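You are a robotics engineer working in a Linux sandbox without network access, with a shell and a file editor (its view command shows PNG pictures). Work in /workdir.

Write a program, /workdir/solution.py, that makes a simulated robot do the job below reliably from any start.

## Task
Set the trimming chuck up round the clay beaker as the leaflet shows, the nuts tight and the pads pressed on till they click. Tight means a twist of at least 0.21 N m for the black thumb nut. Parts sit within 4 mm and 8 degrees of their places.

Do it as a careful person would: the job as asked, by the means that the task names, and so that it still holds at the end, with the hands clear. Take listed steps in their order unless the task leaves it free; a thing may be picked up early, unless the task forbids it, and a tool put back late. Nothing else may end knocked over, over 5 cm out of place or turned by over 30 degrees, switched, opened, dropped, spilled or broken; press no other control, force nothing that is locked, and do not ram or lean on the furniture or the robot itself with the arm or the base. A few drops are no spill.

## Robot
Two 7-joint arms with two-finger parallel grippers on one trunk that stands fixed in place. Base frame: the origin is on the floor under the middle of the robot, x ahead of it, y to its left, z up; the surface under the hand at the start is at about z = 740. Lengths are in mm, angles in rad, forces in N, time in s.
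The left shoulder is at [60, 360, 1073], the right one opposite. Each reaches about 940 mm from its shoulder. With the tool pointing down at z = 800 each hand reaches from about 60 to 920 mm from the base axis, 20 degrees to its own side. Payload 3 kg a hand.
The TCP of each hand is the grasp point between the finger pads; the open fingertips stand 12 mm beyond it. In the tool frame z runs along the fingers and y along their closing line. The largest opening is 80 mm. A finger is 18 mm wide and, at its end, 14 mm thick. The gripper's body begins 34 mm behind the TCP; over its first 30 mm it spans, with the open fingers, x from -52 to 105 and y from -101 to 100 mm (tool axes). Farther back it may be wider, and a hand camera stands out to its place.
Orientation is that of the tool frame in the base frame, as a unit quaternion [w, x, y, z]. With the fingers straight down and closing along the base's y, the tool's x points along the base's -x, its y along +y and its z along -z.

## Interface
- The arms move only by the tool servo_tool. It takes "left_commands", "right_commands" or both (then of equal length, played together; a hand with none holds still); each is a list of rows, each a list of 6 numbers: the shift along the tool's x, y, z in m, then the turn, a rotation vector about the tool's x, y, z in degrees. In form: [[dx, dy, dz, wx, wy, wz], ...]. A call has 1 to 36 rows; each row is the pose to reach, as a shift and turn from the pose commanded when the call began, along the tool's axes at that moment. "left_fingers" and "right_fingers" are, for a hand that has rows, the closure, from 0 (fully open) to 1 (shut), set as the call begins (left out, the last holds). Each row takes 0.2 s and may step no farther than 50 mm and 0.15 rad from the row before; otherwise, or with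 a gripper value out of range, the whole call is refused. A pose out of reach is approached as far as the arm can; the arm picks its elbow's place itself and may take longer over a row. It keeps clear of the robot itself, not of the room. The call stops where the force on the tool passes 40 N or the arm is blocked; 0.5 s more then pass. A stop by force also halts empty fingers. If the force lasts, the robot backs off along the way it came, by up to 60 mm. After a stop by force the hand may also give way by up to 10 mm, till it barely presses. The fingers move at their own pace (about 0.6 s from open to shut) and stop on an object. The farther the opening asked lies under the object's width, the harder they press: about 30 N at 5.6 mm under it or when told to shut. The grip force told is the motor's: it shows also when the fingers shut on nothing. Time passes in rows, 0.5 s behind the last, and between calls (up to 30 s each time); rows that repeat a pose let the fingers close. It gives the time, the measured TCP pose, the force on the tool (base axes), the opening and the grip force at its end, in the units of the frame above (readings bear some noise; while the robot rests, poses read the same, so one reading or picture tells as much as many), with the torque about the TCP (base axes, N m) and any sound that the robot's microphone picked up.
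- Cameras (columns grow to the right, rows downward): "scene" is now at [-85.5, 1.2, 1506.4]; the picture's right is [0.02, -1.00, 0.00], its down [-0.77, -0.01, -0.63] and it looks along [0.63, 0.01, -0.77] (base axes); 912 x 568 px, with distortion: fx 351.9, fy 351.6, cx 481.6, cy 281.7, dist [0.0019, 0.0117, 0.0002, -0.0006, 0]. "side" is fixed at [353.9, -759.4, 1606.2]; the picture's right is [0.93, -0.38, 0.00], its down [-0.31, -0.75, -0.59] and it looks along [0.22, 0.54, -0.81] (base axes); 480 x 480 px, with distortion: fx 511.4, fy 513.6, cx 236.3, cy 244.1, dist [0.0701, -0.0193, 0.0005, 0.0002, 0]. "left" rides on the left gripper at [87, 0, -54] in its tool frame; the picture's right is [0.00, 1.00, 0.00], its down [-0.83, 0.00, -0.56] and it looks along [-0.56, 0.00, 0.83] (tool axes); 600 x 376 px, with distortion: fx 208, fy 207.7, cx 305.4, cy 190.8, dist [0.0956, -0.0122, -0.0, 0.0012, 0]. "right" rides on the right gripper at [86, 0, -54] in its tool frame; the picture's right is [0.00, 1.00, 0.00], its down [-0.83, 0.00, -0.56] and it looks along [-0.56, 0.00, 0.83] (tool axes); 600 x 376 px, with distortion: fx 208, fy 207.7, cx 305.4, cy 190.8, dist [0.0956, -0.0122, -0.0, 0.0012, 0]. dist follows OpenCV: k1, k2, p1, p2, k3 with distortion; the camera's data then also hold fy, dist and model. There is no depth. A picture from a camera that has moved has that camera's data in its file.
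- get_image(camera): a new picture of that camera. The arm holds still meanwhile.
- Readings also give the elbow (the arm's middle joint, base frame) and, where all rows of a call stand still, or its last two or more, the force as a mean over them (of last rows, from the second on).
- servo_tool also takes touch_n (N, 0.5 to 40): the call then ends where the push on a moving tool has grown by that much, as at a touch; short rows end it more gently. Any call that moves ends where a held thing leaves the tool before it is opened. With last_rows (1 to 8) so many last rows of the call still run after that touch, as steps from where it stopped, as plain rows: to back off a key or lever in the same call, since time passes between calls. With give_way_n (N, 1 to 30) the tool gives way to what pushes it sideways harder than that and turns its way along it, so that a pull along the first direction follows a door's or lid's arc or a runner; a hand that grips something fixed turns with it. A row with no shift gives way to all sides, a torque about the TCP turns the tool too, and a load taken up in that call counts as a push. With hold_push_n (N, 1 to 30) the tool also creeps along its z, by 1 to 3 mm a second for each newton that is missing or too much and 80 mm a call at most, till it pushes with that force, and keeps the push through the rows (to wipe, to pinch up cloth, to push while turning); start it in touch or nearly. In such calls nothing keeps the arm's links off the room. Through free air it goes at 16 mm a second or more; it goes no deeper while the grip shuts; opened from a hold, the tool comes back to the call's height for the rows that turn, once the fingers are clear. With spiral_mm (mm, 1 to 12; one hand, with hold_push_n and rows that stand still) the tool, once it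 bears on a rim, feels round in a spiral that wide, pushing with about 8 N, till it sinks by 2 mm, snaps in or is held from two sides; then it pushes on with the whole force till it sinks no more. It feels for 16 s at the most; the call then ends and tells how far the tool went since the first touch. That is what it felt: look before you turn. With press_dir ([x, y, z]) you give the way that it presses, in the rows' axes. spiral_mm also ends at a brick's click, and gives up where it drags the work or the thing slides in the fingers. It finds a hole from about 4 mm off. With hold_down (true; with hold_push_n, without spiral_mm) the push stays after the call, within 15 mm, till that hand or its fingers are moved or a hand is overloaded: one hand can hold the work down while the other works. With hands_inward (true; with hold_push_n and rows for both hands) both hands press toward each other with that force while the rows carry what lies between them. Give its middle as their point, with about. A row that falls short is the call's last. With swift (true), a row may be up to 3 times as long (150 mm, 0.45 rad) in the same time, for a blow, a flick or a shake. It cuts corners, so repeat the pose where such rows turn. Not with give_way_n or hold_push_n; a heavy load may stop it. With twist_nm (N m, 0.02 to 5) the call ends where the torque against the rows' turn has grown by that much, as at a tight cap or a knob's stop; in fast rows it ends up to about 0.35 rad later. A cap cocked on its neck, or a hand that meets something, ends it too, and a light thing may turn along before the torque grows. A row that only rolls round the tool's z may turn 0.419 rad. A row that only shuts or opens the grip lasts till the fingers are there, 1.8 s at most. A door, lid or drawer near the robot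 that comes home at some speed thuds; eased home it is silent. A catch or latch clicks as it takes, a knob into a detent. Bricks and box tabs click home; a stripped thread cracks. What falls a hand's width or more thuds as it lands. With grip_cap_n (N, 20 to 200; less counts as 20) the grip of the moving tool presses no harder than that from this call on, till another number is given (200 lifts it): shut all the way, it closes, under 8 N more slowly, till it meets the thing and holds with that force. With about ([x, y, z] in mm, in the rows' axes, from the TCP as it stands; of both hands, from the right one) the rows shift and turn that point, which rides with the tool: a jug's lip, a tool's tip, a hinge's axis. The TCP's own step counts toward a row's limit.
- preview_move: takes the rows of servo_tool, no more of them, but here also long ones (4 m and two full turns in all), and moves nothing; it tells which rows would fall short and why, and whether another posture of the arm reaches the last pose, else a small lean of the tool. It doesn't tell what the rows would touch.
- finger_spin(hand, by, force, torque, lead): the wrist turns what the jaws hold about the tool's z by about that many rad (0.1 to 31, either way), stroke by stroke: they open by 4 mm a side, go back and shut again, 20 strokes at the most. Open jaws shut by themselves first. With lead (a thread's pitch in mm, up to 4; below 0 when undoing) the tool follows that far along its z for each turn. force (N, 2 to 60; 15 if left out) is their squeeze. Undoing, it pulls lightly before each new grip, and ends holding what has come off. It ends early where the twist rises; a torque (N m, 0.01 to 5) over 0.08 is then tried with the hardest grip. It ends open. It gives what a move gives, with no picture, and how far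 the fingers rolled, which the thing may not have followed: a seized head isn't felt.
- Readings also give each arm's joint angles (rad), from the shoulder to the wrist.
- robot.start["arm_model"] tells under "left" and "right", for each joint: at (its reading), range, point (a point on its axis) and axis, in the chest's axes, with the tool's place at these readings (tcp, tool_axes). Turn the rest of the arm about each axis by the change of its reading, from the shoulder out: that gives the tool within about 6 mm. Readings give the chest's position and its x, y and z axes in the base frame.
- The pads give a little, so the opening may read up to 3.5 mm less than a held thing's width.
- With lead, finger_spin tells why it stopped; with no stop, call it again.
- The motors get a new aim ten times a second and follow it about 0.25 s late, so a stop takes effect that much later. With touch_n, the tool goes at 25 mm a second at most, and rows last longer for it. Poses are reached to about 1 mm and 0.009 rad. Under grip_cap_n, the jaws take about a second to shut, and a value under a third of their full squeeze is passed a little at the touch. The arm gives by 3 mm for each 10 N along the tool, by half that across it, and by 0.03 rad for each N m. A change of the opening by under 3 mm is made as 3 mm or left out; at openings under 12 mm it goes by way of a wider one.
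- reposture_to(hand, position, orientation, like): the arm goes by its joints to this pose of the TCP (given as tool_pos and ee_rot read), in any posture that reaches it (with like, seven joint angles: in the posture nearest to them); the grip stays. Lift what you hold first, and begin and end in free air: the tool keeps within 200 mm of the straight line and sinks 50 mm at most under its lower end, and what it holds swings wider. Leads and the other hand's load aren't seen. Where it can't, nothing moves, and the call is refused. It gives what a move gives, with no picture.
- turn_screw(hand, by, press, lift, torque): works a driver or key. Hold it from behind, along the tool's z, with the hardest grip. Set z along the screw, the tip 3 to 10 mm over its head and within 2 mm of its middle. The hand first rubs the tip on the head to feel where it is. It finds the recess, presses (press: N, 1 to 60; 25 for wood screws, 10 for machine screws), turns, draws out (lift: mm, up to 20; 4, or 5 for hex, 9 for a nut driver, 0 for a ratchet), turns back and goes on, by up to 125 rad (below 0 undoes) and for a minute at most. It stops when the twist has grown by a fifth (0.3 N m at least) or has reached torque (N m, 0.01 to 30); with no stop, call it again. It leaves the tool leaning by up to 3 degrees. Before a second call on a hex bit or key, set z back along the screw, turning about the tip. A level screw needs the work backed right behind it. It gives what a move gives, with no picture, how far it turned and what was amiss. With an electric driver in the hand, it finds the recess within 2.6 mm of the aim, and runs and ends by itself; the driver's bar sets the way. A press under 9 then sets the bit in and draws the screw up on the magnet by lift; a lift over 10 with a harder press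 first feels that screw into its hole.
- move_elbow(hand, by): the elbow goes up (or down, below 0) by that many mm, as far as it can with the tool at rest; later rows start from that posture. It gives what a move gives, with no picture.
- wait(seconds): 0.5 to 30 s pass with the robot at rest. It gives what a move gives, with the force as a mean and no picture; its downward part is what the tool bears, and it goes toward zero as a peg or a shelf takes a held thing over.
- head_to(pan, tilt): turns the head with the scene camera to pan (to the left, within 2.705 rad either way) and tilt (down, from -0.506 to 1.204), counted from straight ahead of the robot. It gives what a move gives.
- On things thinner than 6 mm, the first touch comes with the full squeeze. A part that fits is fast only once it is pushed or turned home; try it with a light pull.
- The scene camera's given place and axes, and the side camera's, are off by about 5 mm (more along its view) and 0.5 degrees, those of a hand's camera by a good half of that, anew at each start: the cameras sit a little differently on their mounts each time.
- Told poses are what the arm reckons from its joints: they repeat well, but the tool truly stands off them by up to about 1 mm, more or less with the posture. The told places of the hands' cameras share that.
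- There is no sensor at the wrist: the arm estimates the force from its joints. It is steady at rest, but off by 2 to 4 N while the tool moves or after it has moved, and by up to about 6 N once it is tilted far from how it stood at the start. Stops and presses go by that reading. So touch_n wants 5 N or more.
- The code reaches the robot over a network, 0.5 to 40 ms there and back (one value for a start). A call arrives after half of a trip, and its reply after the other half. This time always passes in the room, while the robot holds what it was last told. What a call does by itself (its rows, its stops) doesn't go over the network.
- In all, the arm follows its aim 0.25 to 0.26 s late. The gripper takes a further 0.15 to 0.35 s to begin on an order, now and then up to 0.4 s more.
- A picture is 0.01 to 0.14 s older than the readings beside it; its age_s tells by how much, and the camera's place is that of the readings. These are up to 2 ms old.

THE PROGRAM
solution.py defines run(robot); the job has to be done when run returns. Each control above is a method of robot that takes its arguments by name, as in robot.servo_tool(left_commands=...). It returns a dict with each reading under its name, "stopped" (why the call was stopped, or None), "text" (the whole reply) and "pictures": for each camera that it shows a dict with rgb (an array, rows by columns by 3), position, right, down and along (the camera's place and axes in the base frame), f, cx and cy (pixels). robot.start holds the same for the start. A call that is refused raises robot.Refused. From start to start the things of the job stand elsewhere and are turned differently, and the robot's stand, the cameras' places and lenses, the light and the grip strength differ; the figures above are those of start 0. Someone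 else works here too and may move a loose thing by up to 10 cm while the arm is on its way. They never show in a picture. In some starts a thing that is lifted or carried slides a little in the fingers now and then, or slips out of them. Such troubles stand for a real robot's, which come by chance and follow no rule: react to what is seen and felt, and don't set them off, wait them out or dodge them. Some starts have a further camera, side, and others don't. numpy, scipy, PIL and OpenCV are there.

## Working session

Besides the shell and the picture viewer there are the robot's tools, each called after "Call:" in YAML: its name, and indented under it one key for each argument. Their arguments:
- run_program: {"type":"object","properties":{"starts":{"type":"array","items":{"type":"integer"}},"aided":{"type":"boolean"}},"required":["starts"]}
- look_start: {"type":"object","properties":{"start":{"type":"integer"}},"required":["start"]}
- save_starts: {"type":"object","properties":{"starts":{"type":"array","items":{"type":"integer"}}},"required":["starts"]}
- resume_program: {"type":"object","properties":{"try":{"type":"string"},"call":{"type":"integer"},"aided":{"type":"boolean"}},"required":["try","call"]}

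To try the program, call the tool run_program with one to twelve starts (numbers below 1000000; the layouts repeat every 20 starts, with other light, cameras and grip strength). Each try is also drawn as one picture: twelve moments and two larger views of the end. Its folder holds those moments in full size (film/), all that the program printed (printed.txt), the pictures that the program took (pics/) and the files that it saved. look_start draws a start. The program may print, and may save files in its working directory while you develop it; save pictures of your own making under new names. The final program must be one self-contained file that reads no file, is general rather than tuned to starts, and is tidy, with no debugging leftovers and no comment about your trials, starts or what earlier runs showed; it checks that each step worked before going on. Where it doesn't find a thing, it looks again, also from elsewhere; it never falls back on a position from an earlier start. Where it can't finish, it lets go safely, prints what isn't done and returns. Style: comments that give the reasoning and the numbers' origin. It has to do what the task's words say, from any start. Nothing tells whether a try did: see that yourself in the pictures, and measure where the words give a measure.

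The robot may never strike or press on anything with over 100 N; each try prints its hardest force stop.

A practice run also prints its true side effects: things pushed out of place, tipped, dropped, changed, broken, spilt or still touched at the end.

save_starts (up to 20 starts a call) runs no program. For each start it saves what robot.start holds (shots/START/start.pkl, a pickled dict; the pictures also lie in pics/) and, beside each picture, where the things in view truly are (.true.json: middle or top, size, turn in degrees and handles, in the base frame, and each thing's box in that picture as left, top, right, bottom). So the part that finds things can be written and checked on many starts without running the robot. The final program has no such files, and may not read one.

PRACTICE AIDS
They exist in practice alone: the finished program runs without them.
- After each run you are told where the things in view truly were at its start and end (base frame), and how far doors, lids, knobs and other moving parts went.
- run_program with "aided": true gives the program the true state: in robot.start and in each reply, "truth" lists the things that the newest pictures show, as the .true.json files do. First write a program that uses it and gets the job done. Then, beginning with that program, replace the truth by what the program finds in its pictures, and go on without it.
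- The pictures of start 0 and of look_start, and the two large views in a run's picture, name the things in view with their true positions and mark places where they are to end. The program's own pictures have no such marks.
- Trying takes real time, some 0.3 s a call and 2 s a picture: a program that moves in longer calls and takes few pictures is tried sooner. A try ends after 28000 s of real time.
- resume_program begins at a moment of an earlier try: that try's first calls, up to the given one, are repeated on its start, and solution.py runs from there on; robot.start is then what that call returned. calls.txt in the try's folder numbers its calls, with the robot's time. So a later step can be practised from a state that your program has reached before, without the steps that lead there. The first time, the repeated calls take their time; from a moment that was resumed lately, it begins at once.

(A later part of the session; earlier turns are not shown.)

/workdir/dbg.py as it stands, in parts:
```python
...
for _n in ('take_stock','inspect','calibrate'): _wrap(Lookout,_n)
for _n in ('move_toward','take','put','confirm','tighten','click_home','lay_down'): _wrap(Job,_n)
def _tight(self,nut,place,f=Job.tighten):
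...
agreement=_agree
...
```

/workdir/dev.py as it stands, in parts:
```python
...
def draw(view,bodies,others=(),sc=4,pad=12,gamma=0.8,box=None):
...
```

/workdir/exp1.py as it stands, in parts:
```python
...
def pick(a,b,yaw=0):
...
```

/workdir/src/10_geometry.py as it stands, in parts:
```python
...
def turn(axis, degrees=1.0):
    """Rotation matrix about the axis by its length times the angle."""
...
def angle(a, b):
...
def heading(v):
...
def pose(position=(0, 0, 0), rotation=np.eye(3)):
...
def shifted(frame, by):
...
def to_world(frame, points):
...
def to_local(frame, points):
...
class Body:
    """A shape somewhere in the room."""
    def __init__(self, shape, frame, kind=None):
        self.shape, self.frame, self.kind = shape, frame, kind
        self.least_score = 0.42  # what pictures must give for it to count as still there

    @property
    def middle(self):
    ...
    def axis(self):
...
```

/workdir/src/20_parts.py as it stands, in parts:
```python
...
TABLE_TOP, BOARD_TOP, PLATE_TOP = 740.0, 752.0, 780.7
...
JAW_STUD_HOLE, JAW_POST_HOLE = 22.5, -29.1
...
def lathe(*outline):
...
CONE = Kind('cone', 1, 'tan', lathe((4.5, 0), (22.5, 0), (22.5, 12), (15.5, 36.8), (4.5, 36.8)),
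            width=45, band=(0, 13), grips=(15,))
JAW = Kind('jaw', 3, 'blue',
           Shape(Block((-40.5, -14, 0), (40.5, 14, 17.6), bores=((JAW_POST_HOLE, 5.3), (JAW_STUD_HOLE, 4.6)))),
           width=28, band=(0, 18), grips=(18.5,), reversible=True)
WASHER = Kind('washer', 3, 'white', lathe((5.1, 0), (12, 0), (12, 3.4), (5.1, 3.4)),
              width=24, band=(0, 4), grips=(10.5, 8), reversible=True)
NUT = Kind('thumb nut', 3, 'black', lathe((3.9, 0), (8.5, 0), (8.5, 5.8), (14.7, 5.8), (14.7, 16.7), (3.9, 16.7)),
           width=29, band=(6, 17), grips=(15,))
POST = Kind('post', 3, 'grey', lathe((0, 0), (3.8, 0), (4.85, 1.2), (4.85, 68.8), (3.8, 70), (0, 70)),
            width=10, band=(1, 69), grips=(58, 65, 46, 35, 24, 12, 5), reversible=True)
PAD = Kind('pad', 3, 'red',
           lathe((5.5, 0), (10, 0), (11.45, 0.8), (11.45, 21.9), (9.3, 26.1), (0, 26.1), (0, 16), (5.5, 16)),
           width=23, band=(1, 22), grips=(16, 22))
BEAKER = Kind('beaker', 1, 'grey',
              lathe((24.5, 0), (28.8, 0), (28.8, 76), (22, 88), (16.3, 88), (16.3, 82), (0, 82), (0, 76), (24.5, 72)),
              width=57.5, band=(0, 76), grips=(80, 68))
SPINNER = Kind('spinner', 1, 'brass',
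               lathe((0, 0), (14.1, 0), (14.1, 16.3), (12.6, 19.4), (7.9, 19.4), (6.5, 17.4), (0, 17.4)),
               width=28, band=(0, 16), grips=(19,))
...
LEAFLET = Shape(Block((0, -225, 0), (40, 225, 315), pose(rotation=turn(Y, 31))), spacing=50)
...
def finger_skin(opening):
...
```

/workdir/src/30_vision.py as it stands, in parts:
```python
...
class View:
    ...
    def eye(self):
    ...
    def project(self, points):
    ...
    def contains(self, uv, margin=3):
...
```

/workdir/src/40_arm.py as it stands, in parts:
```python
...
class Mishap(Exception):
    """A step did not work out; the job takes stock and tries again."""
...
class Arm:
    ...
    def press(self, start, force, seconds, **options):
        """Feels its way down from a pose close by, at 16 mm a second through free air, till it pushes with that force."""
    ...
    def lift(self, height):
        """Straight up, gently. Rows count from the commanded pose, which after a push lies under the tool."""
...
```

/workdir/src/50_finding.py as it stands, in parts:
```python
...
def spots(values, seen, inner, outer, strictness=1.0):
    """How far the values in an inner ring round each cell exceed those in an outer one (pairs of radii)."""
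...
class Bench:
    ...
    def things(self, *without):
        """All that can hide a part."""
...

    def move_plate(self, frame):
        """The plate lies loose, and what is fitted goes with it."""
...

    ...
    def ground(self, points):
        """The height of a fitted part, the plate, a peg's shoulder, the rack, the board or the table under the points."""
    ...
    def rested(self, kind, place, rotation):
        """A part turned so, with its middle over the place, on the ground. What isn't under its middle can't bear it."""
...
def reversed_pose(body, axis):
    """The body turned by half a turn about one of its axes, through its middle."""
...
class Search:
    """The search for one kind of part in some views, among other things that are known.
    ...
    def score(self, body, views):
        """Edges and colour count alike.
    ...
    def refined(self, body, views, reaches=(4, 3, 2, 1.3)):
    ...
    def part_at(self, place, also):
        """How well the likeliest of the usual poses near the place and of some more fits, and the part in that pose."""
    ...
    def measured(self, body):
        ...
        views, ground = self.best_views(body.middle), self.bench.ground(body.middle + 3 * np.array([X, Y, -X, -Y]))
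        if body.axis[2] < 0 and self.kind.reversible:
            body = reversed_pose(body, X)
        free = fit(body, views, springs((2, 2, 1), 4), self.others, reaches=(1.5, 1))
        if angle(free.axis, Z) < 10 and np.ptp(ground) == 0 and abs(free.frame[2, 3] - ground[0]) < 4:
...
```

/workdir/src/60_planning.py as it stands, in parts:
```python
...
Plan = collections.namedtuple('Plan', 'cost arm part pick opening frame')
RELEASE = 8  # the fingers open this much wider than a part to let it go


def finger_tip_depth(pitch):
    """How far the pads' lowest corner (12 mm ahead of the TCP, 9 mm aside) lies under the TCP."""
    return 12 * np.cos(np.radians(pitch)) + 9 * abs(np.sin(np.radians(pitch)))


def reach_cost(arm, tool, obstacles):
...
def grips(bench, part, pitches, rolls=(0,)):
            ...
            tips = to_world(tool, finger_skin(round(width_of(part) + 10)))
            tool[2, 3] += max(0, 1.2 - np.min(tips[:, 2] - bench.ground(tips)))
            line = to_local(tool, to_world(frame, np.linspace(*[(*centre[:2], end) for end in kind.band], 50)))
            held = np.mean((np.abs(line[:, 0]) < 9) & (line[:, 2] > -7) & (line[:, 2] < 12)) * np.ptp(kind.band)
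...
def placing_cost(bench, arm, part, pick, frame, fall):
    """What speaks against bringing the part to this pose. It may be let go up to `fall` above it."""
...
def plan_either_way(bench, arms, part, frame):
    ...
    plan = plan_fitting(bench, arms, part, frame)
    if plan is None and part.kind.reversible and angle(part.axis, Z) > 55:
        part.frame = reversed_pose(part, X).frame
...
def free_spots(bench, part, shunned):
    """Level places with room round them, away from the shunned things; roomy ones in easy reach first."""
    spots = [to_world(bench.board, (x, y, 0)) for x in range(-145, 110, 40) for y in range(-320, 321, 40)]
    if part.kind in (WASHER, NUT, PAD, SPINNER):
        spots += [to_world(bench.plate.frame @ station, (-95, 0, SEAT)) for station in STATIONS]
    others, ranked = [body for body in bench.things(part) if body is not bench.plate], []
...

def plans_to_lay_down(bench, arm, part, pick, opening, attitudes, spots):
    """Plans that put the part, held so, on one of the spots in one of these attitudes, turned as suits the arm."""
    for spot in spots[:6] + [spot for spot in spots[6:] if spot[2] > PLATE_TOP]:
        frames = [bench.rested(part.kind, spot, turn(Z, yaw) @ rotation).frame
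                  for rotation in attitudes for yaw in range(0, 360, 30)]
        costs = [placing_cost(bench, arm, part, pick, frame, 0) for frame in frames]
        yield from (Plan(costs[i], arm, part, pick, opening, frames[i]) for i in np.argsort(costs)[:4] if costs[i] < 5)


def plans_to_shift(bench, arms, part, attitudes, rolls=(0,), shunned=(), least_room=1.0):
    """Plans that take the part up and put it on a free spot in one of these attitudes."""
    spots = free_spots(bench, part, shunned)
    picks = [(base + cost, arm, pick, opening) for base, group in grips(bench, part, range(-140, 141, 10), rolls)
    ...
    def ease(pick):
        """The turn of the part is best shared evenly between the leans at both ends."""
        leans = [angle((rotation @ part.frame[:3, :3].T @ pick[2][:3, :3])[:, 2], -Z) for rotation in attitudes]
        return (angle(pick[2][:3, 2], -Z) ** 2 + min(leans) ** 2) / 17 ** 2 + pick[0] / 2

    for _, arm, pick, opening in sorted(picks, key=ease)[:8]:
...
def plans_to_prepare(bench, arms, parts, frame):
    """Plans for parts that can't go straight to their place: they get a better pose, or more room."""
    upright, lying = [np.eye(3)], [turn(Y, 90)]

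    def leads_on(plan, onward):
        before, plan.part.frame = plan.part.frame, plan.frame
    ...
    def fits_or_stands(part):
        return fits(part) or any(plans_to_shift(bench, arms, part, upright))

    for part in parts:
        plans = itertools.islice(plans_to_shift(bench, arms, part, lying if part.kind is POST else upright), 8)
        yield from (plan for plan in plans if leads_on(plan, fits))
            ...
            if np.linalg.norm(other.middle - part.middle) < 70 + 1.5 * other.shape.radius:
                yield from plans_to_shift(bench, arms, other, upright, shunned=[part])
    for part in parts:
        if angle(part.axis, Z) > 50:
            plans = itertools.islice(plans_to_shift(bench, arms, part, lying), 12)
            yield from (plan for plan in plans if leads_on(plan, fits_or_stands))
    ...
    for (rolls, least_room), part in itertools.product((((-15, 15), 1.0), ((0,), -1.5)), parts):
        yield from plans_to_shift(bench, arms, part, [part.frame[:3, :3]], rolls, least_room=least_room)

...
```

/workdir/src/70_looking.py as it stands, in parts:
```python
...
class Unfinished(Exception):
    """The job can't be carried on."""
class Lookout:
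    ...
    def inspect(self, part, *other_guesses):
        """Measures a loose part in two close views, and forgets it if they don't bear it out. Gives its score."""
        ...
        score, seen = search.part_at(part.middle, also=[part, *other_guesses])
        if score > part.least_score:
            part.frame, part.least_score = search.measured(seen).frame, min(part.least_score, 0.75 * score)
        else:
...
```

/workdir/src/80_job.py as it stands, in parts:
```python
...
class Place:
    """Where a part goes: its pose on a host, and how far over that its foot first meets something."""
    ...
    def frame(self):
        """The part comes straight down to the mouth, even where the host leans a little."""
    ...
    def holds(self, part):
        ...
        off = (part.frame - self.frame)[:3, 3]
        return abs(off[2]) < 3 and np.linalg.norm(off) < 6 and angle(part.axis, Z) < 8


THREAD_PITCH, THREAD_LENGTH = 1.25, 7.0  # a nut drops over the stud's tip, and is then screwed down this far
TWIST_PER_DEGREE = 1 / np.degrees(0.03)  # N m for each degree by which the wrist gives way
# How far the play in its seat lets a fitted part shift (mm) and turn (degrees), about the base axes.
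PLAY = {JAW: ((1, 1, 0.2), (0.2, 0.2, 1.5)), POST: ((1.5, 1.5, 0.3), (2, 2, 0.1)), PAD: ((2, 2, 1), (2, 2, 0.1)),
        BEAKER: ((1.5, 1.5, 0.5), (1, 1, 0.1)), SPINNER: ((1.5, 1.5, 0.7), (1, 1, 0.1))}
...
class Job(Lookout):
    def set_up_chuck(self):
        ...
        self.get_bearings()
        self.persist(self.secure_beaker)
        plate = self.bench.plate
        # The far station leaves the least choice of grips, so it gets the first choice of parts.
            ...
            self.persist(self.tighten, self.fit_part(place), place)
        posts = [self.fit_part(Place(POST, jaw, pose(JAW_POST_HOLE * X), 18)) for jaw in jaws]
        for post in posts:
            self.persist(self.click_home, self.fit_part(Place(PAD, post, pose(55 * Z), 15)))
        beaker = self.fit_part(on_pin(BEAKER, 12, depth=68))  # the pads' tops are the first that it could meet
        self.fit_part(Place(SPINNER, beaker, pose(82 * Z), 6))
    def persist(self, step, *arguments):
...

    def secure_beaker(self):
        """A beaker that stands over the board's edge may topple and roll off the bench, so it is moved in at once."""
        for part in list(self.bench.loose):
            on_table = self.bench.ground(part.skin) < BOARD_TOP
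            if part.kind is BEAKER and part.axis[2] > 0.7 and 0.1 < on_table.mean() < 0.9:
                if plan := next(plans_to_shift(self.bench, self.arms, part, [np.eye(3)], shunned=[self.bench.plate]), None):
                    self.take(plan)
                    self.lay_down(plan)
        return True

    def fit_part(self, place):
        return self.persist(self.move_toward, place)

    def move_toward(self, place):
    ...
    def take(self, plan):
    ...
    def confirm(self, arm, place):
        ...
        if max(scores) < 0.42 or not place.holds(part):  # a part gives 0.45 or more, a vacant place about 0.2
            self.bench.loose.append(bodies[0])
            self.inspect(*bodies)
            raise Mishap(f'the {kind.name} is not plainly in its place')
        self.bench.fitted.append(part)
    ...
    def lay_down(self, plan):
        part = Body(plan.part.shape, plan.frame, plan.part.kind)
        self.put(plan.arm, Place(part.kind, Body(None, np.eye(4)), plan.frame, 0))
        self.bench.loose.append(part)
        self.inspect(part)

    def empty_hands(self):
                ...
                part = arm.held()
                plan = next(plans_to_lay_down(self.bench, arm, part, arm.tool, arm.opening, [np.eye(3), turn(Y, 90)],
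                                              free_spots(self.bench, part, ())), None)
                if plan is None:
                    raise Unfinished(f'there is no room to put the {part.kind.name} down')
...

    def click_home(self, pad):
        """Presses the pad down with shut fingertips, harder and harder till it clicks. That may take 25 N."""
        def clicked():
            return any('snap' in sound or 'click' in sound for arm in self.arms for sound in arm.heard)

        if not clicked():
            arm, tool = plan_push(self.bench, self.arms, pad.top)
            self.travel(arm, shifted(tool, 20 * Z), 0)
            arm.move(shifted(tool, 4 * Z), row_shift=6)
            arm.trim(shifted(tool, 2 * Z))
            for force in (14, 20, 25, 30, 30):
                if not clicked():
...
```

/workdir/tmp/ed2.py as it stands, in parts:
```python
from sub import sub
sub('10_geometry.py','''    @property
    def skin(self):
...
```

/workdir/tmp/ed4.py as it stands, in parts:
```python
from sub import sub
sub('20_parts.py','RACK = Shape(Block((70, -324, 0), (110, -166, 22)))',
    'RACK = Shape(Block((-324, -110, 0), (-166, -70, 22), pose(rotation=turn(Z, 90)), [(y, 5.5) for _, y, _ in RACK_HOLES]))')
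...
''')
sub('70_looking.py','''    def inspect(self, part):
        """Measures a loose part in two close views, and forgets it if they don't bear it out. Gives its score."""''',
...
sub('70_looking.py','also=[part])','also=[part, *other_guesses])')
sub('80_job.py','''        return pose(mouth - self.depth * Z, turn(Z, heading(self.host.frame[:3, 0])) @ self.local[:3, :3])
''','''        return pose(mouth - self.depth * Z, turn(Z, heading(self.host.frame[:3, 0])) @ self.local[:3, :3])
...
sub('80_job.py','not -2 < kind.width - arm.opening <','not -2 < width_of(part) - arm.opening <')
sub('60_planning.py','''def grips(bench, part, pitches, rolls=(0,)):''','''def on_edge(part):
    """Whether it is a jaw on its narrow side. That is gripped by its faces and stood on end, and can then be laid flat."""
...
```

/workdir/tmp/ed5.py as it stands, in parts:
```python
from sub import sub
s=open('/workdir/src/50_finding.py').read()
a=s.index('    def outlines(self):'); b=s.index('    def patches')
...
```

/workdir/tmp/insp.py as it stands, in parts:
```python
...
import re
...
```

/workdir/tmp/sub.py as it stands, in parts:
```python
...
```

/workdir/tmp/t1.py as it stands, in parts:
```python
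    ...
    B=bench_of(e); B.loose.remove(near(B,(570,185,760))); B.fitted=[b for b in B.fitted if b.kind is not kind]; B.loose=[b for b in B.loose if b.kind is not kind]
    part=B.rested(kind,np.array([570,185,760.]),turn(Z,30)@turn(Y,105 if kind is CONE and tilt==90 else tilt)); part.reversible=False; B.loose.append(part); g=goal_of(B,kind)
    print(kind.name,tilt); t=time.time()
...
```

View /workdir/tmp/a.png

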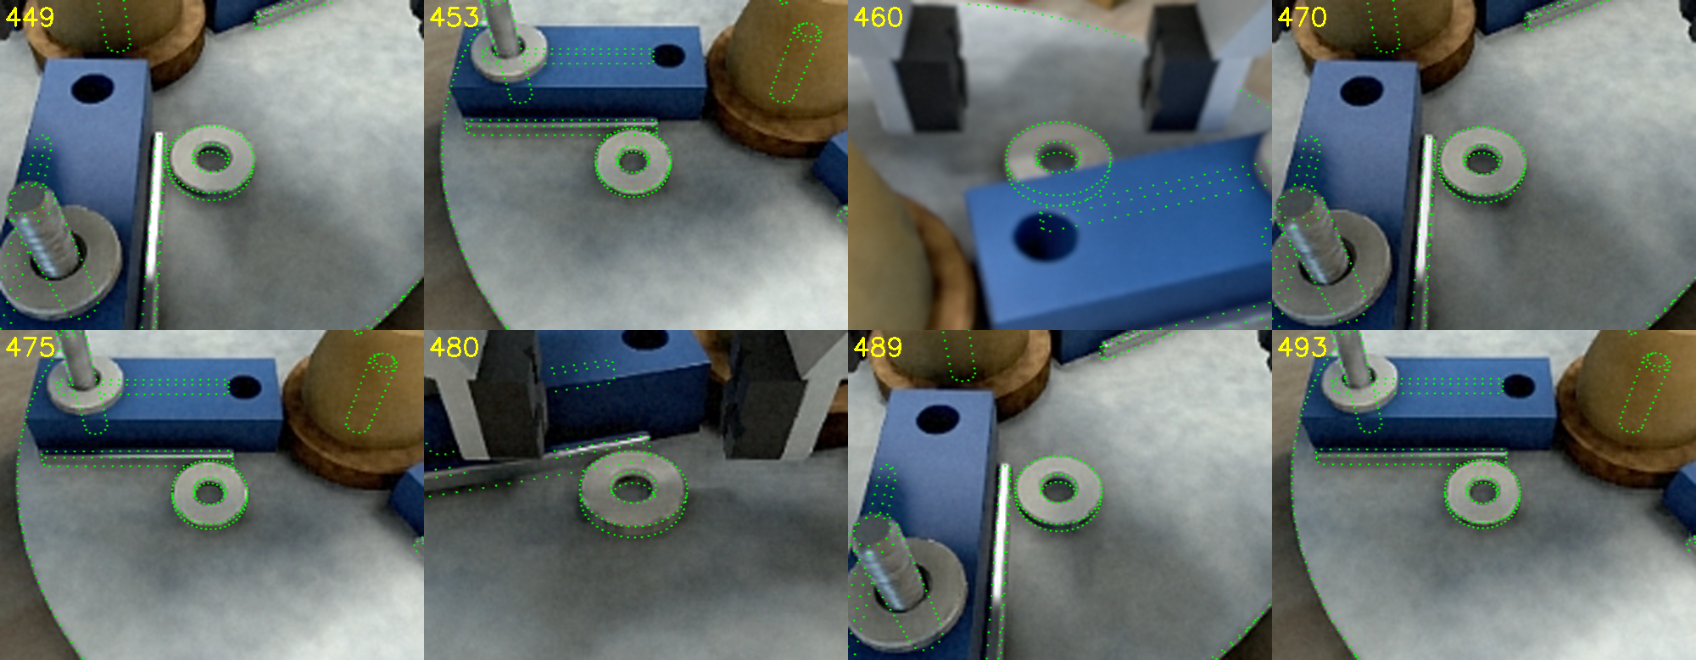

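```bash
cd /workdir && sed -n '/INJECT post/,$p' runs/026_start105/log.txt | grep -v "\. servo\|\. move" | tail -32 | cut -c1-170;  cat > tmp/p6.py <<'E'
from vw import *
V=loadv('026_start105'); ims=[]
for n in list(V)[-4:]:
    e=V[n]; v=view_of(e); B=bench_of(e)
    b=min(B.loose,key=lambda b:np.linalg.norm(b.middle-(506,8,827)))
    uv=v.project(b.middle).astype(int)
    im=draw(v,[b],sc=-500,box=[max(uv[0]-110,0),max(uv[1]-90,0),min(uv[0]+110,600),min(uv[1]+90,376)])
    cv2.putText(im,f"{n}",(5,30),0,1,(0,255,255),2); ims.append(im)
print([ (t['name'],t['centre'],t.get('tilt')) for t in e['truth'] if 'post' in t['name'] or 'plate' in t['name']])
tile(ims,'tmp/a.png',4,400)
E
./py tmp/p6.py
```

```text
1048  > inspect post[470.3 -70.4 788.6] t89
1052   . pic 155 left
1057   . pic 156 left
1057   = 0.36 post[470.3 -70.4 788.6] t89
1061  . pic 157 left
1064  . pic 158 left
1067  . pic 159 left
1071  . pic 160 right
1074  . pic 161 right
1077  . pic 162 right
1077  > inspect post[466.8 -84.3 787.4] t82
1081   . pic 163 right
1086   . pic 164 right
1086   = 0.31 post[465.5 -85.3 787.8] t79
1086 > move_toward post@[494.9  11.1 782.3]
1086  > take left pad at [ 468.1 -174.8  765. ] cost 0.6 lean 0 b 0 open 29 to [564.4  56.8 782. ]
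1094   . pic 165 left
1094   last look 0.76 pad[ 469.6 -175.7  765.1] t0
1099  > lay_down left pad at [ 469.6 -175.7  765.1] cost 0.6 lean 0 b 0 open 29 to [564.4  56.8 782. ]
1099   > put left pad@[564.4  56.8 782. ] 
1104    . pic 166 left
1104    chuck plate [-0.4  0.1 -0.1  0.  -0.  -0.2] a0.67
1104    hold [-0.6 -0.1 -0.4 -0.   1.3  0. ] a0.55 truth [ 0.1 -0.8 -0. ] tilt 1.5/0
1107    . pic 167 left
1107    chuck plate [ 0.3 -0.2  0.1  0.  -0.   0.1] a0.70
1107    hold [-0.   0.1  0.  -0.   0.1  0. ] a0.59 truth [ 0.4 -0.9 -0.2] tilt 0.4/1
1111   > inspect pad[564.4  56.8 795. ] t0
1114    . pic 168 left
1117    . pic 169 left
1117    = 0.73 pad[565.3  56.8 795.1] t0
1117 > move_toward post@[494.9  11.  782.3]
1117  !! Unfinished('the post can not be gripped where it lies')
[('chuck plate', [515.0, -25.0, 789.0], 0), ('steel chuck post', [494.0, -60.0, 817.0], 0), ('steel chuck post', [506.0, 8.0, 827.0], 23), ('steel chuck post', [558.0, -24.0, 817.0], 0)]
```

View /workdir/tmp/a.png

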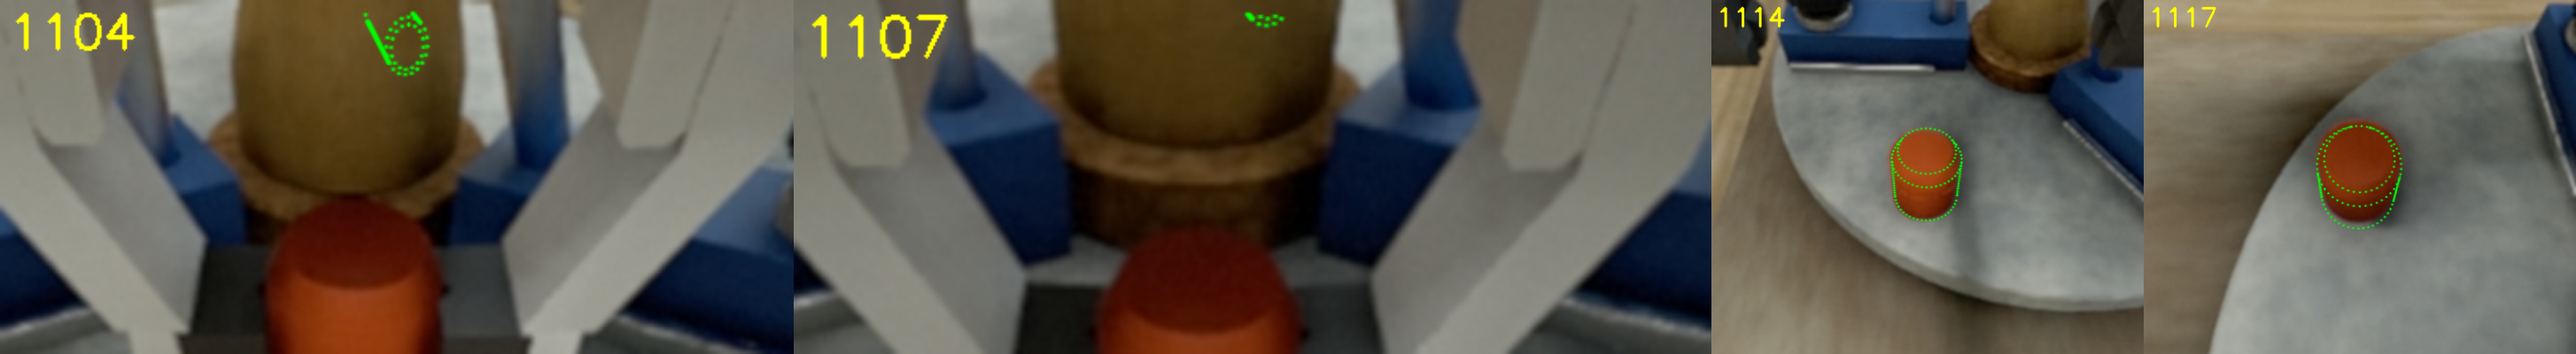

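```bash
cd /workdir && sed -n '/INJECT post/,$p' runs/026_start105/log.txt | grep -v "\. servo\|\. move\|\. pic" | awk '$1<1050' | tail -22 | cut -c1-170;  cat > tmp/p6.py <<'E'
from vw import *
V=loadv('026_start105'); ims=[]
for n in [n for n in V if 975<n<1030]:
    e=V[n]; v=view_of(e); B=bench_of(e)
    uv=v.project(np.array((506,8,827))).astype(int)
    if not v.contains(uv): continue
    im=v.rgb[max(uv[1]-70,0):uv[1]+70,max(uv[0]-70,0):uv[0]+70,::-1][::-1,::-1]; im=cv2.resize(im,(400,400),interpolation=cv2.INTER_CUBIC)
    cv2.putText(im,f"{n}",(5,30),0,1,(0,255,255),2); ims.append(im)
tile(ims,'tmp/a.png',5,300)
E
./py tmp/p6.py
```

```text
 962   INJECT post d3 [493.8  11.3 882.4]
 964   . wait r 0 t1621 [ 381.3 -580.9 1049.4] F [-0.4  0.8 -0.2] Tz-0.02 w35.0 y0.11 {'seconds': 1.0} 
 967  > confirm left post@[493.5  11.4 781.6]
 969   chuck plate [ 1.4 -0.3  0.6 -0.   0.   0.1] a0.69
 969   > inspect post[494.9  11.7 817.3] t0 post[495.6  11.7 820.7] t0 post[495.1  11.7 824.3] t0 post[494.9  11.9 827.8] t0 post[496.1  11.1 831.2] t1 post[494.3  11.9 8
 975    = 0.36 post[494.9  11.7 817.3] t0 0.17@782 0.18@786 0.14@789 0.18@793
 975   !! Mishap('the post is not plainly in its place')
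 975  !! Mishap('the post is not plainly in its place')
 975 > take_stock
 994  > inspect post[504.5  -9.  835.9] t89
1001   = 0.23 post[504.5  -9.  835.9] t89
1021  > inspect post[ 606.  -357.1  787. ] t7
1028   = 0.13 post[ 606.  -357.1  787. ] t7
1048  > inspect post[470.3 -70.4 788.6] t89
```

View /workdir/tmp/a.png

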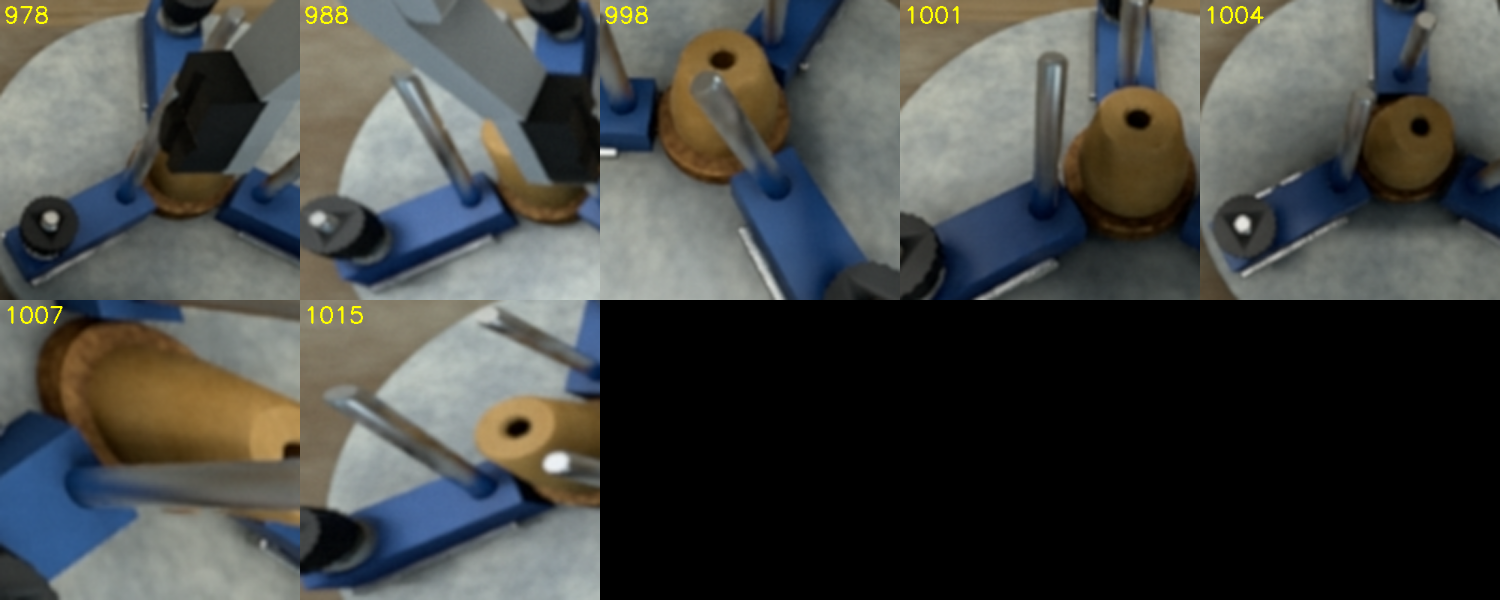

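```bash
cd /workdir && cat > tmp/e1.py <<'E'
from sub import sub
sub('10_geometry.py',"""        self.least_score = 0.42  # what pictures must give for it to count as still there
""","""        self.least_score = 0.42  # what pictures must give for it to count as still there
        self.either_way = kind and kind.reversible  # whether either end may become its top
""")
sub('20_parts.py',"lathe((0, 0), (14.1, 0), (14.1, 16.3),","lathe((0, 0), (12.6, 0), (14.1, 2.5), (14.1, 16.6),")
sub('60_planning.py',"""            tool[2, 3] += max(0, 1.2 - np.min(tips[:, 2] - bench.ground(tips)))
""","""            tool[2, 3] += max(0, 1.2 - np.min(tips[:, 2] - np.minimum(bench.ground(tips), part.middle[2] + 6)))
""")
sub('60_planning.py',"    if plan is None and part.kind.reversible and angle(part.axis, Z) > 55:","    if plan is None and part.either_way and angle(part.axis, Z) > 55:")
sub('60_planning.py','''def plans_to_lay_down(bench, arm, part, pick, opening, attitudes, spots):
    """Plans that put the part, held so, on one of the spots in one of these attitudes, turned as suits the arm."""
    for spot in spots[:6] + [spot for spot in spots[6:] if spot[2] > PLATE_TOP]:
        frames = [bench.rested(part.kind, spot, turn(Z, yaw) @ rotation).frame
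                  for rotation in attitudes for yaw in range(0, 360, 30)]
        costs = [placing_cost(bench, arm, part, pick, frame, 0) for frame in frames]
        yield from (Plan(costs[i], arm, part, pick, opening, frames[i]) for i in np.argsort(costs)[:4] if costs[i] < 5)


def plans_to_shift(bench, arms, part, attitudes, rolls=(0,), shunned=(), least_room=1.0):
    """Plans that take the part up and put it on a free spot in one of these attitudes."""
''','''def hand_up(part, pick, rotation):
    """The part's rotation, with a round part spun about its axis till the hand that holds it so is uppermost."""
    reach = (pick[:3, 2] - pick[:3, 0] / 100) @ part.frame[:3, :3]  # along the axis, the camera's side decides
    return rotation if part.kind is JAW else rotation @ turn(Z, heading(-rotation[2]) - heading(reach))


def plans_to_lay_down(bench, arm, part, pick, opening, rotation, spots):
    """Plans that put the part, held so, on one of the spots with this rotation, and turned as suits the arm."""
    rotation = hand_up(part, pick, rotation)
    # The fingertips may reach under a part on its side. It then drops the last bit, and can't roll off between them.
    tips, skin = (to_local(part.frame, points) @ rotation[2] for points in (to_world(pick, finger_skin(30)), part.skin))
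    fall = np.clip(skin.min() - tips.min() + 0.5, 0, 12 if abs(rotation[2, 2]) < 0.5 else 0)
    for spot in spots[:6] + [spot for spot in spots[6:] if spot[2] > PLATE_TOP]:
        frames = [shifted(bench.rested(part.kind, spot, turn(Z, yaw) @ rotation).frame, fall * Z) for yaw in range(0, 360, 30)]
        costs = [placing_cost(bench, arm, part, pick, frame, 0) for frame in frames]
        yield from (Plan(costs[i], arm, part, pick, opening, frames[i]) for i in np.argsort(costs)[:4] if costs[i] < 5)


def plans_to_shift(bench, arms, part, rotation, rolls=(0,), shunned=(), least_room=1.0):
    """Plans that take the part up and put it on a free spot with this rotation."""
''')
sub('60_planning.py',"""        leans = [angle((rotation @ part.frame[:3, :3].T @ pick[2][:3, :3])[:, 2], -Z) for rotation in attitudes]
        return (angle(pick[2][:3, 2], -Z) ** 2 + min(leans) ** 2) / 17 ** 2 + pick[0] / 2
""","""        cost, _, tool, _ = pick
        reaches = tool[:3, 2], hand_up(part, tool, rotation) @ part.frame[:3, :3].T @ tool[:3, 2]
        return sum(angle(reach, -Z) ** 2 for reach in reaches) / 17 ** 2 + cost / 2
""")
sub('60_planning.py',"pick, opening, attitudes, spots)\n\n\ndef plans_to_prepare","pick, opening, rotation, spots)\n\n\ndef plans_to_prepare")
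sub('60_planning.py',"""    upright, lying = [np.eye(3)], [turn(Y, 90)]

""","")
sub('60_planning.py',"any(plans_to_shift(bench, arms, part, upright))","any(plans_to_shift(bench, arms, part, UPRIGHT))")
sub('60_planning.py',"lying if part.kind is POST else upright)","on_side(part) if part.kind is POST else UPRIGHT)")
sub('60_planning.py',"other, upright, shunned","other, UPRIGHT, shunned")
sub('60_planning.py',"plans_to_shift(bench, arms, part, lying), 12)","plans_to_shift(bench, arms, part, on_side(part)), 12)")
sub('60_planning.py',"part, [part.frame[:3, :3]], rolls","part, part.frame[:3, :3], rolls")
sub('60_planning.py','''RELEASE = 8  # the fingers open this much wider than a part to let it go
''','''RELEASE = 8  # the fingers open this much wider than a part to let it go
UPRIGHT = np.eye(3)


def on_side(part):
    """The rotation of a round part that lies, or of a jaw that stands on end."""
    return turn(Y, 105 if part.kind is CONE else 90)
''')
sub('80_job.py',"part, [np.eye(3)], shunned=[self.bench.plate])","part, UPRIGHT, shunned=[self.bench.plate])")
sub('80_job.py',"""                plan = next(plans_to_lay_down(self.bench, arm, part, arm.tool, arm.opening, [np.eye(3), turn(Y, 90)],
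                                              free_spots(self.bench, part, ())), None)
""","""                spots = free_spots(self.bench, part, ())
                rotations = [on_side(part)] if part.kind is POST else [UPRIGHT, on_side(part), part.frame[:3, :3]]
                plan = next((plan for rotation in rotations
                             for plan in plans_to_lay_down(self.bench, arm, part, arm.tool, arm.opening, rotation, spots)), None)
""")
sub('20_parts.py',"grips=(80, 68))","grips=(80, 68, 25))")
E
./py tmp/e1.py; sed -i 's/part.reversible=False/part.either_way=False/' tmp/t1.py; ./py tmp/t1.py "thumb nut" pad spinner cone beaker post
```

```text
thumb nut 180
   thumb nut tilt 180->90 lean 60->30 [574.27 192.81 767.39] 4s
   fits lean 56 cost 9.7 5s
thumb nut 90
   thumb nut tilt 90->0 lean 25->70 [619.94  24.94 782.  ] 2s
   fits lean 0 cost 0.6 3s
pad 180
   pad tilt 180->90 lean 60->30 [576.62 196.88 767.39] 7s
   fits lean 56 cost 9.5 8s
pad 90
   pad tilt 90->0 lean 25->70 [619.94  24.94 782.  ] 3s
   fits lean 0 cost 0.3 4s
spinner 180
   spinner tilt 180->90 lean 60->30 [574.94 193.97 767.39] 7s
   spinner tilt 90->0 lean 25->70 [619.94  24.94 782.  ] 10s
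   fits lean 0 cost 0.5 10s
spinner 90
   spinner tilt 90->0 lean 25->70 [619.94  24.94 782.  ] 2s
   fits lean 0 cost 0.5 3s
cone 180
   cone tilt 180->180 lean 42->42 [570.09 185.57 788.8 ] 40s
   cone tilt 180->180 lean 42->42 [570.09 185.57 788.8 ] 81s
   cone tilt 180->180 lean 42->42 [570.09 185.57 788.8 ] 120s
   cone tilt 180->180 lean 42->42 [570.09 185.57 788.8 ] 160s
cone 90
   cone tilt 105->105 lean 29->25 [552.32 185.57 776.84] 41s
   cone tilt 105->105 lean 25->25 [552.32 185.57 776.84] 83s
   cone tilt 105->105 lean 25->25 [552.32 185.57 776.84] 124s
   cone tilt 105->105 lean 25->25 [552.32 185.57 776.83] 166s
beaker 180
   beaker tilt 180->90 lean 50->40 [548.09 223.68 780.8 ] 11s
   beaker tilt 90->0 lean 30->60 [570.09 185.57 752.  ] 14s
   fits lean 0 cost 0.5 14s
beaker 90
   beaker tilt 90->0 lean 25->70 [570.09 185.57 752.  ] 4s
   fits lean 0 cost 0.5 4s
post 180
   post tilt 180->90 lean 60->30 [605.09 185.57 767.39] 11s
   fits lean 55 cost 10.4 14s
post 90
   post tilt 90->90 lean 10->10 [539.78 203.07 756.85] 8s
   fits lean 40 cost 19.3 10s
```

```bash
cd /workdir && cat > tmp/e2.py <<'E'
from sub import sub
sub('60_planning.py',"    if part.kind in (WASHER, NUT, PAD, SPINNER):\n","    if part.kind in (CONE, WASHER, NUT, PAD, SPINNER):  # at the plate's rim the hand can lean far\n")
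E
./py tmp/e2.py; ./py tmp/t1.py cone
```

```text
cone 180
   cone tilt 180->105 lean 60->15 [587.86 185.57 776.84] 15s
   cone tilt 105->0 lean 35->70 [619.94  24.94 782.  ] 24s
   fits lean 0 cost 2.6 30s
cone 90
   cone tilt 105->105 lean 29->25 [552.32 185.57 776.84] 52s
   cone tilt 105->105 lean 15->15 [585.43 154.46 776.84] 80s
   cone tilt 105->0 lean 38->70 [619.94  24.94 782.  ] 90s
   fits lean 0 cost 2.6 96s
```

```bash
cd /workdir && cat > tmp/e3.py <<'E'
from sub import sub
sub('80_job.py','''        self.persist(self.secure_beaker)
''','''        self.persist(self.set_aside, self.may_topple)
''')
sub('80_job.py','''        posts = [self.fit_part(Place(POST, jaw, pose(JAW_POST_HOLE * X), 18)) for jaw in jaws]
        for post in posts:
            self.persist(self.click_home, self.fit_part(Place(PAD, post, pose(55 * Z), 15)))
''','''        holes = [Place(POST, jaw, pose(JAW_POST_HOLE * X), 18) for jaw in jaws]
        posts = [self.fit_part(hole) for hole in holes]
        for post, hole in zip(posts, holes):
            self.fit_pad(post, hole)
''')
sub('80_job.py','''    def secure_beaker(self):
        """A beaker that stands over the board's edge may topple and roll off the bench, so it is moved in at once."""
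        for part in list(self.bench.loose):
            on_table = self.bench.ground(part.skin) < BOARD_TOP
            if part.kind is BEAKER and part.axis[2] > 0.7 and 0.1 < on_table.mean() < 0.9:
                if plan := next(plans_to_shift(self.bench, self.arms, part, UPRIGHT, shunned=[self.bench.plate]), None):
                    self.take(plan)
                    self.lay_down(plan)
        return True

    def fit_part(self, place):
        return self.persist(self.move_toward, place)
''','''    def may_topple(self, part):
        """Whether it is the beaker and stands over the board's edge, from where it could roll off the bench."""
        return part.kind is BEAKER and abs(part.axis[2]) > 0.7 and 0.1 < np.mean(self.bench.ground(part.skin) < BOARD_TOP) < 0.9

    def set_aside(self, condition):
        """Moves the loose parts that meet the condition to free spots on the board."""
        for part in list(filter(condition, self.bench.loose)):
            if plan := next(plans_to_shift(self.bench, self.arms, part, UPRIGHT, shunned=[self.bench.plate]), None):
                self.take(plan)
                self.lay_down(plan)
        return True

    def fit_part(self, place):
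        return self.persist(self.move_toward, place)

    def fit_pad(self, post, hole):
        """A post's ends look alike, but a pad catches on only one. So without a click, the post is turned over."""
        for _ in range(4):
            place = Place(PAD, post, pose(55 * Z), 15)
            pad = self.fit_part(place)
            for _ in range(2):
                self.persist(self.press_pad, pad)
            if self.heard_click():
                return
            print('The pad has not clicked, so its post is turned over.')
            self.bench.loosen(pad)
            self.persist(self.set_aside, place.holds)
            self.bench.loosen(post)
            post.frame, post.either_way = reversed_pose(post, X).frame, False
            post = self.fit_part(hole)
        raise Unfinished('a pad does not click')
''')
sub('80_job.py','''    def click_home(self, pad):
        """Presses the pad down with shut fingertips, harder and harder till it clicks. That may take 25 N."""
        def clicked():
            return any('snap' in sound or 'click' in sound for arm in self.arms for sound in arm.heard)

        if not clicked():
''','''    def heard_click(self):
        """Whether anything has clicked since a part was last picked up."""
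        return any('snap' in sound or 'click' in sound for arm in self.arms for sound in arm.heard)

    def press_pad(self, pad):
        """Presses the pad down with shut fingertips, harder and harder till it clicks. That may take 25 N."""
        if not self.heard_click():
''')
sub('80_job.py','''                if not clicked():
                    arm.press(arm.tool, force, 3)
            arm.lift(25)
        if not clicked():
            raise Mishap('the pad has not clicked')
''','''                if not self.heard_click():
                    arm.press(arm.tool, force, 3)
            arm.lift(25)
''')
sub('80_job.py','''        part = Body(plan.part.shape, plan.frame, plan.part.kind)
        self.put(plan.arm, Place(part.kind, Body(None, np.eye(4)), plan.frame, 0))
''','''        part = Body(plan.part.shape, plan.frame, plan.part.kind)
        part.either_way = plan.part.either_way
        self.put(plan.arm, Place(part.kind, Body(None, np.eye(4)), plan.frame, 0))
''')
sub('80_job.py','''            self.bench.loose.append(bodies[0])
            self.inspect(*bodies)
''','''            self.bench.loose.append(bodies[0])
            self.inspect(*bodies, *place.jammed_parts())
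''')
sub('80_job.py','''        return abs(off[2]) < 3 and np.linalg.norm(off) < 6 and angle(part.axis, Z) < 8
''','''        return abs(off[2]) < 3 and np.linalg.norm(off) < 6 and angle(part.axis, Z) < 8

    def jammed_parts(self):
        """The ways in which the part may hang askew in the mouth."""
        tilts = [turn(turn(Z, yaw) @ Y, tilt) for tilt in (11, 22) for yaw in range(0, 360, 20)]
        return [Body(self.kind.shape, self.frame @ pose(self.depth * Z, tilt) @ pose(-5 * Z), self.kind) for tilt in tilts]
''')
sub('50_finding.py','''        if body.axis[2] < 0 and self.kind.reversible:
            body = reversed_pose(body, X)
''','')
sub('70_looking.py','''        if score > part.least_score:
''','''        if part.kind.reversible and seen.axis @ (Z if part.either_way else part.axis) < 0:
            seen = reversed_pose(seen, X)
        if score > part.least_score:
''')
E
./py tmp/e3.py; sed -i "s/'click_home'/'press_pad','fit_pad','set_aside'/" dbg.py; grep -n "measured" *.py src/*.py | grep -v solution; cat > tmp/s1.py <<'E'
from insp import *
runs=sys.argv[1:]
for run in runs:
  for kind,es,sc,mid,tilt in inspections(run,['spinner']):
    if sc<0.3: continue
    B=bench_of(es[-1]); part=near(B,mid); vs=[view_of(e) for e in es]
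    if not B.bystanders: B.bystanders=[Body(LEAFLET,pose((900,0,740)))]
    S=Search(B,kind,vs,B.things(part),mid[2]); s,b=S.part_at(mid,[part])
    o=S.refined(reversed_pose(b,X),vs,(2,1.3))
    tr=[t.get('tilt') for t in es[-1]['truth'] or () if 'spinner' in t['name']]
    print(run,es[-1]['n'],f'old {sc:.2f} t{tilt}: now {s:.2f} t{angle(b.axis,Z):.0f} other {S.score(o,vs):.2f} edges {agreement(b,vs,S.others,True):.2f}/{agreement(o,vs,S.others,True):.2f}',tr,flush=True)
E
./py tmp/s1.py $(ls runs | grep "^026\|^024")
```

```text
t_cache.py:10:        se=Search(B,b.kind,V,B.things(b)); x,n=se.part_at(b.middle,[b]); b.frame=se.measured(n).frame
src/20_parts.py:4:# The kit and the gripper, as measured in pictures.
src/50_finding.py:315:    def measured(self, body):
src/70_looking.py:139:            part.frame, part.least_score = search.measured(seen).frame, min(part.least_score, 0.75 * score)
src/80_job.py:191:        """A picture in which the plate, and the fitted parts named, are measured anew."""
024_start40 80 old 0.76 t0: now 0.75 t1 other 0.64 edges 0.62/0.57 []
024_start41 83 old 0.73 t0: now 0.71 t2 other 0.63 edges 0.50/0.50 []
024_start43 73 old 0.81 t0: now 0.79 t1 other 0.69 edges 0.67/0.61 []
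024_start47 88 old 0.74 t0: now 0.76 t1 other 0.66 edges 0.72/0.69 []
024_start48 96 old 0.77 t0: now 0.76 t2 other 0.69 edges 0.60/0.62 []
024_start49 100 old 0.82 t0: now 0.82 t1 other 0.71 edges 0.70/0.65 []
024_start52 96 old 0.78 t0: now 0.79 t2 other 0.70 edges 0.67/0.64 []
024_start53 82 old 0.73 t0: now 0.74 t1 other 0.65 edges 0.68/0.66 []
024_start53 1001 old 0.77 t0: now 0.77 t1 other 0.67 edges 0.69/0.64 []
024_start54 79 old 0.76 t0: now 0.76 t1 other 0.67 edges 0.63/0.61 []
024_start57 93 old 0.74 t0: now 0.75 t1 other 0.66 edges 0.68/0.65 []
024_start58 90 old 0.73 t0: now 0.73 t0 other 0.63 edges 0.58/0.56 []
024_start59 96 old 0.73 t0: now 0.74 t1 other 0.63 edges 0.71/0.65 []
026_start101 98 old 0.78 t0: now 0.77 t1 other 0.68 edges 0.63/0.59 [0]
026_start101 832 old 0.78 t0: now 0.77 t1 other 0.68 edges 0.63/0.60 [0]
026_start101 860 old 0.74 t0: now 0.74 t1 other 0.64 edges 0.66/0.63 [0]
026_start102 81 old 0.76 t0: now 0.77 t1 other 0.67 edges 0.63/0.58 [0]
026_start102 1446 old 0.66 t0: now 0.66 t2 other 0.64 edges 0.41/0.52 [180]
026_start102 1653 old 0.61 t0: now 0.62 t0 other 0.61 edges 0.42/0.55 [180]
026_start104 98 old 0.80 t0: now 0.80 t2 other 0.71 edges 0.70/0.67 [0]
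026_start105 102 old 0.72 t0: now 0.71 t2 other 0.65 edges 0.54/0.56 [0]
026_start106 92 old 0.75 t0: now 0.77 t2 other 0.67 edges 0.71/0.67 [0]
026_start109 100 old 0.82 t0: now 0.81 t1 other 0.71 edges 0.69/0.64 [0]
026_start110 96 old 0.78 t0: now 0.77 t1 other 0.68 edges 0.62/0.60 [0]
026_start111 87 old 0.78 t0: now 0.77 t1 other 0.69 edges 0.62/0.62 [0]
026_start115 96 old 0.80 t0: now 0.81 t2 other 0.71 edges 0.69/0.67 [0]
026_start116 82 old 0.75 t0: now 0.76 t2 other 0.68 edges 0.60/0.60 [0]
```

```bash
cd /workdir && cat > tmp/e4.py <<'E'
from sub import sub
sub('50_finding.py','''    def move_plate(self, frame):''','''    def loosen(self, part):
        self.fitted.remove(part)
        self.loose.append(part)

    def move_plate(self, frame):''')
E
./py tmp/e4.py; cat > tmp/s2.py <<'E'
from insp import *
import collections
R=collections.defaultdict(list)
for run in sys.argv[1:]:
  for kind,es,sc,mid,tilt in inspections(run,['pad','thumb nut','cone','beaker']):
    if sc<0.42 or 45<tilt<135: continue
    B=bench_of(es[-1]); part=near(B,mid); vs=[view_of(e) for e in es]
    if not B.bystanders: B.bystanders=[Body(LEAFLET,pose((900,0,740)))]
    S=Search(B,kind,vs,B.things(part),mid[2]); s,b=S.part_at(mid,[part])
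    if b.axis[2]<0: b=S.refined(reversed_pose(b,X),vs,(2,1.3))
    o=S.refined(reversed_pose(b,X),vs,(2,1.3))
    tr=[t.get('tilt') for t in es[-1]['truth'] or () if np.linalg.norm(mid-t.get('centre',0))<8]
    m=S.score(b,vs)-S.score(o,vs)-0.08
    R[kind.name].append(m)
    if m<0.0 or tr and tr[0]>90: print(run,es[-1]['n'],kind.name,f'old {sc:.2f} t{tilt}: margin {m:.3f}',tr,flush=True)
for k,v in R.items(): print(k,len(v),np.percentile(v,[0,10,50,90]))
E
timeout 570 ./py tmp/s2.py $(ls runs | grep "^026\|^025")
```

```text
026_start101 668 thumb nut old 0.60 t179: margin -0.142 []
026_start101 895 thumb nut old 0.63 t179: margin -0.186 []
026_start101 930 thumb nut old 0.61 t179: margin -0.176 []
026_start101 958 thumb nut old 0.62 t179: margin -0.201 []
026_start101 986 thumb nut old 0.62 t179: margin -0.190 []
026_start101 1015 thumb nut old 0.62 t178: margin -0.192 []
026_start101 1050 thumb nut old 0.63 t179: margin -0.198 []
026_start101 1078 thumb nut old 0.62 t179: margin -0.198 []
026_start101 1106 thumb nut old 0.61 t179: margin -0.173 []
026_start101 1141 thumb nut old 0.62 t179: margin -0.189 []
026_start101 1169 thumb nut old 0.62 t178: margin -0.191 []
026_start101 1204 thumb nut old 0.63 t179: margin -0.207 []
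026_start101 1232 thumb nut old 0.62 t179: margin -0.183 []
026_start101 1267 thumb nut old 0.62 t179: margin -0.193 []
026_start101 1302 thumb nut old 0.62 t179: margin -0.185 []
026_start101 1337 thumb nut old 0.62 t180: margin -0.198 []
026_start101 1365 thumb nut old 0.63 t179: margin -0.198 []
026_start101 1394 thumb nut old 0.61 t179: margin -0.184 []
026_start101 1429 thumb nut old 0.62 t179: margin -0.197 []
beaker 18 [0.16 0.18 0.21 0.24]
pad 44 [0.05 0.1  0.14 0.18]
thumb nut 62 [-0.21 -0.2   0.24  0.32]
cone 16 [0.28 0.31 0.34 0.38]
```

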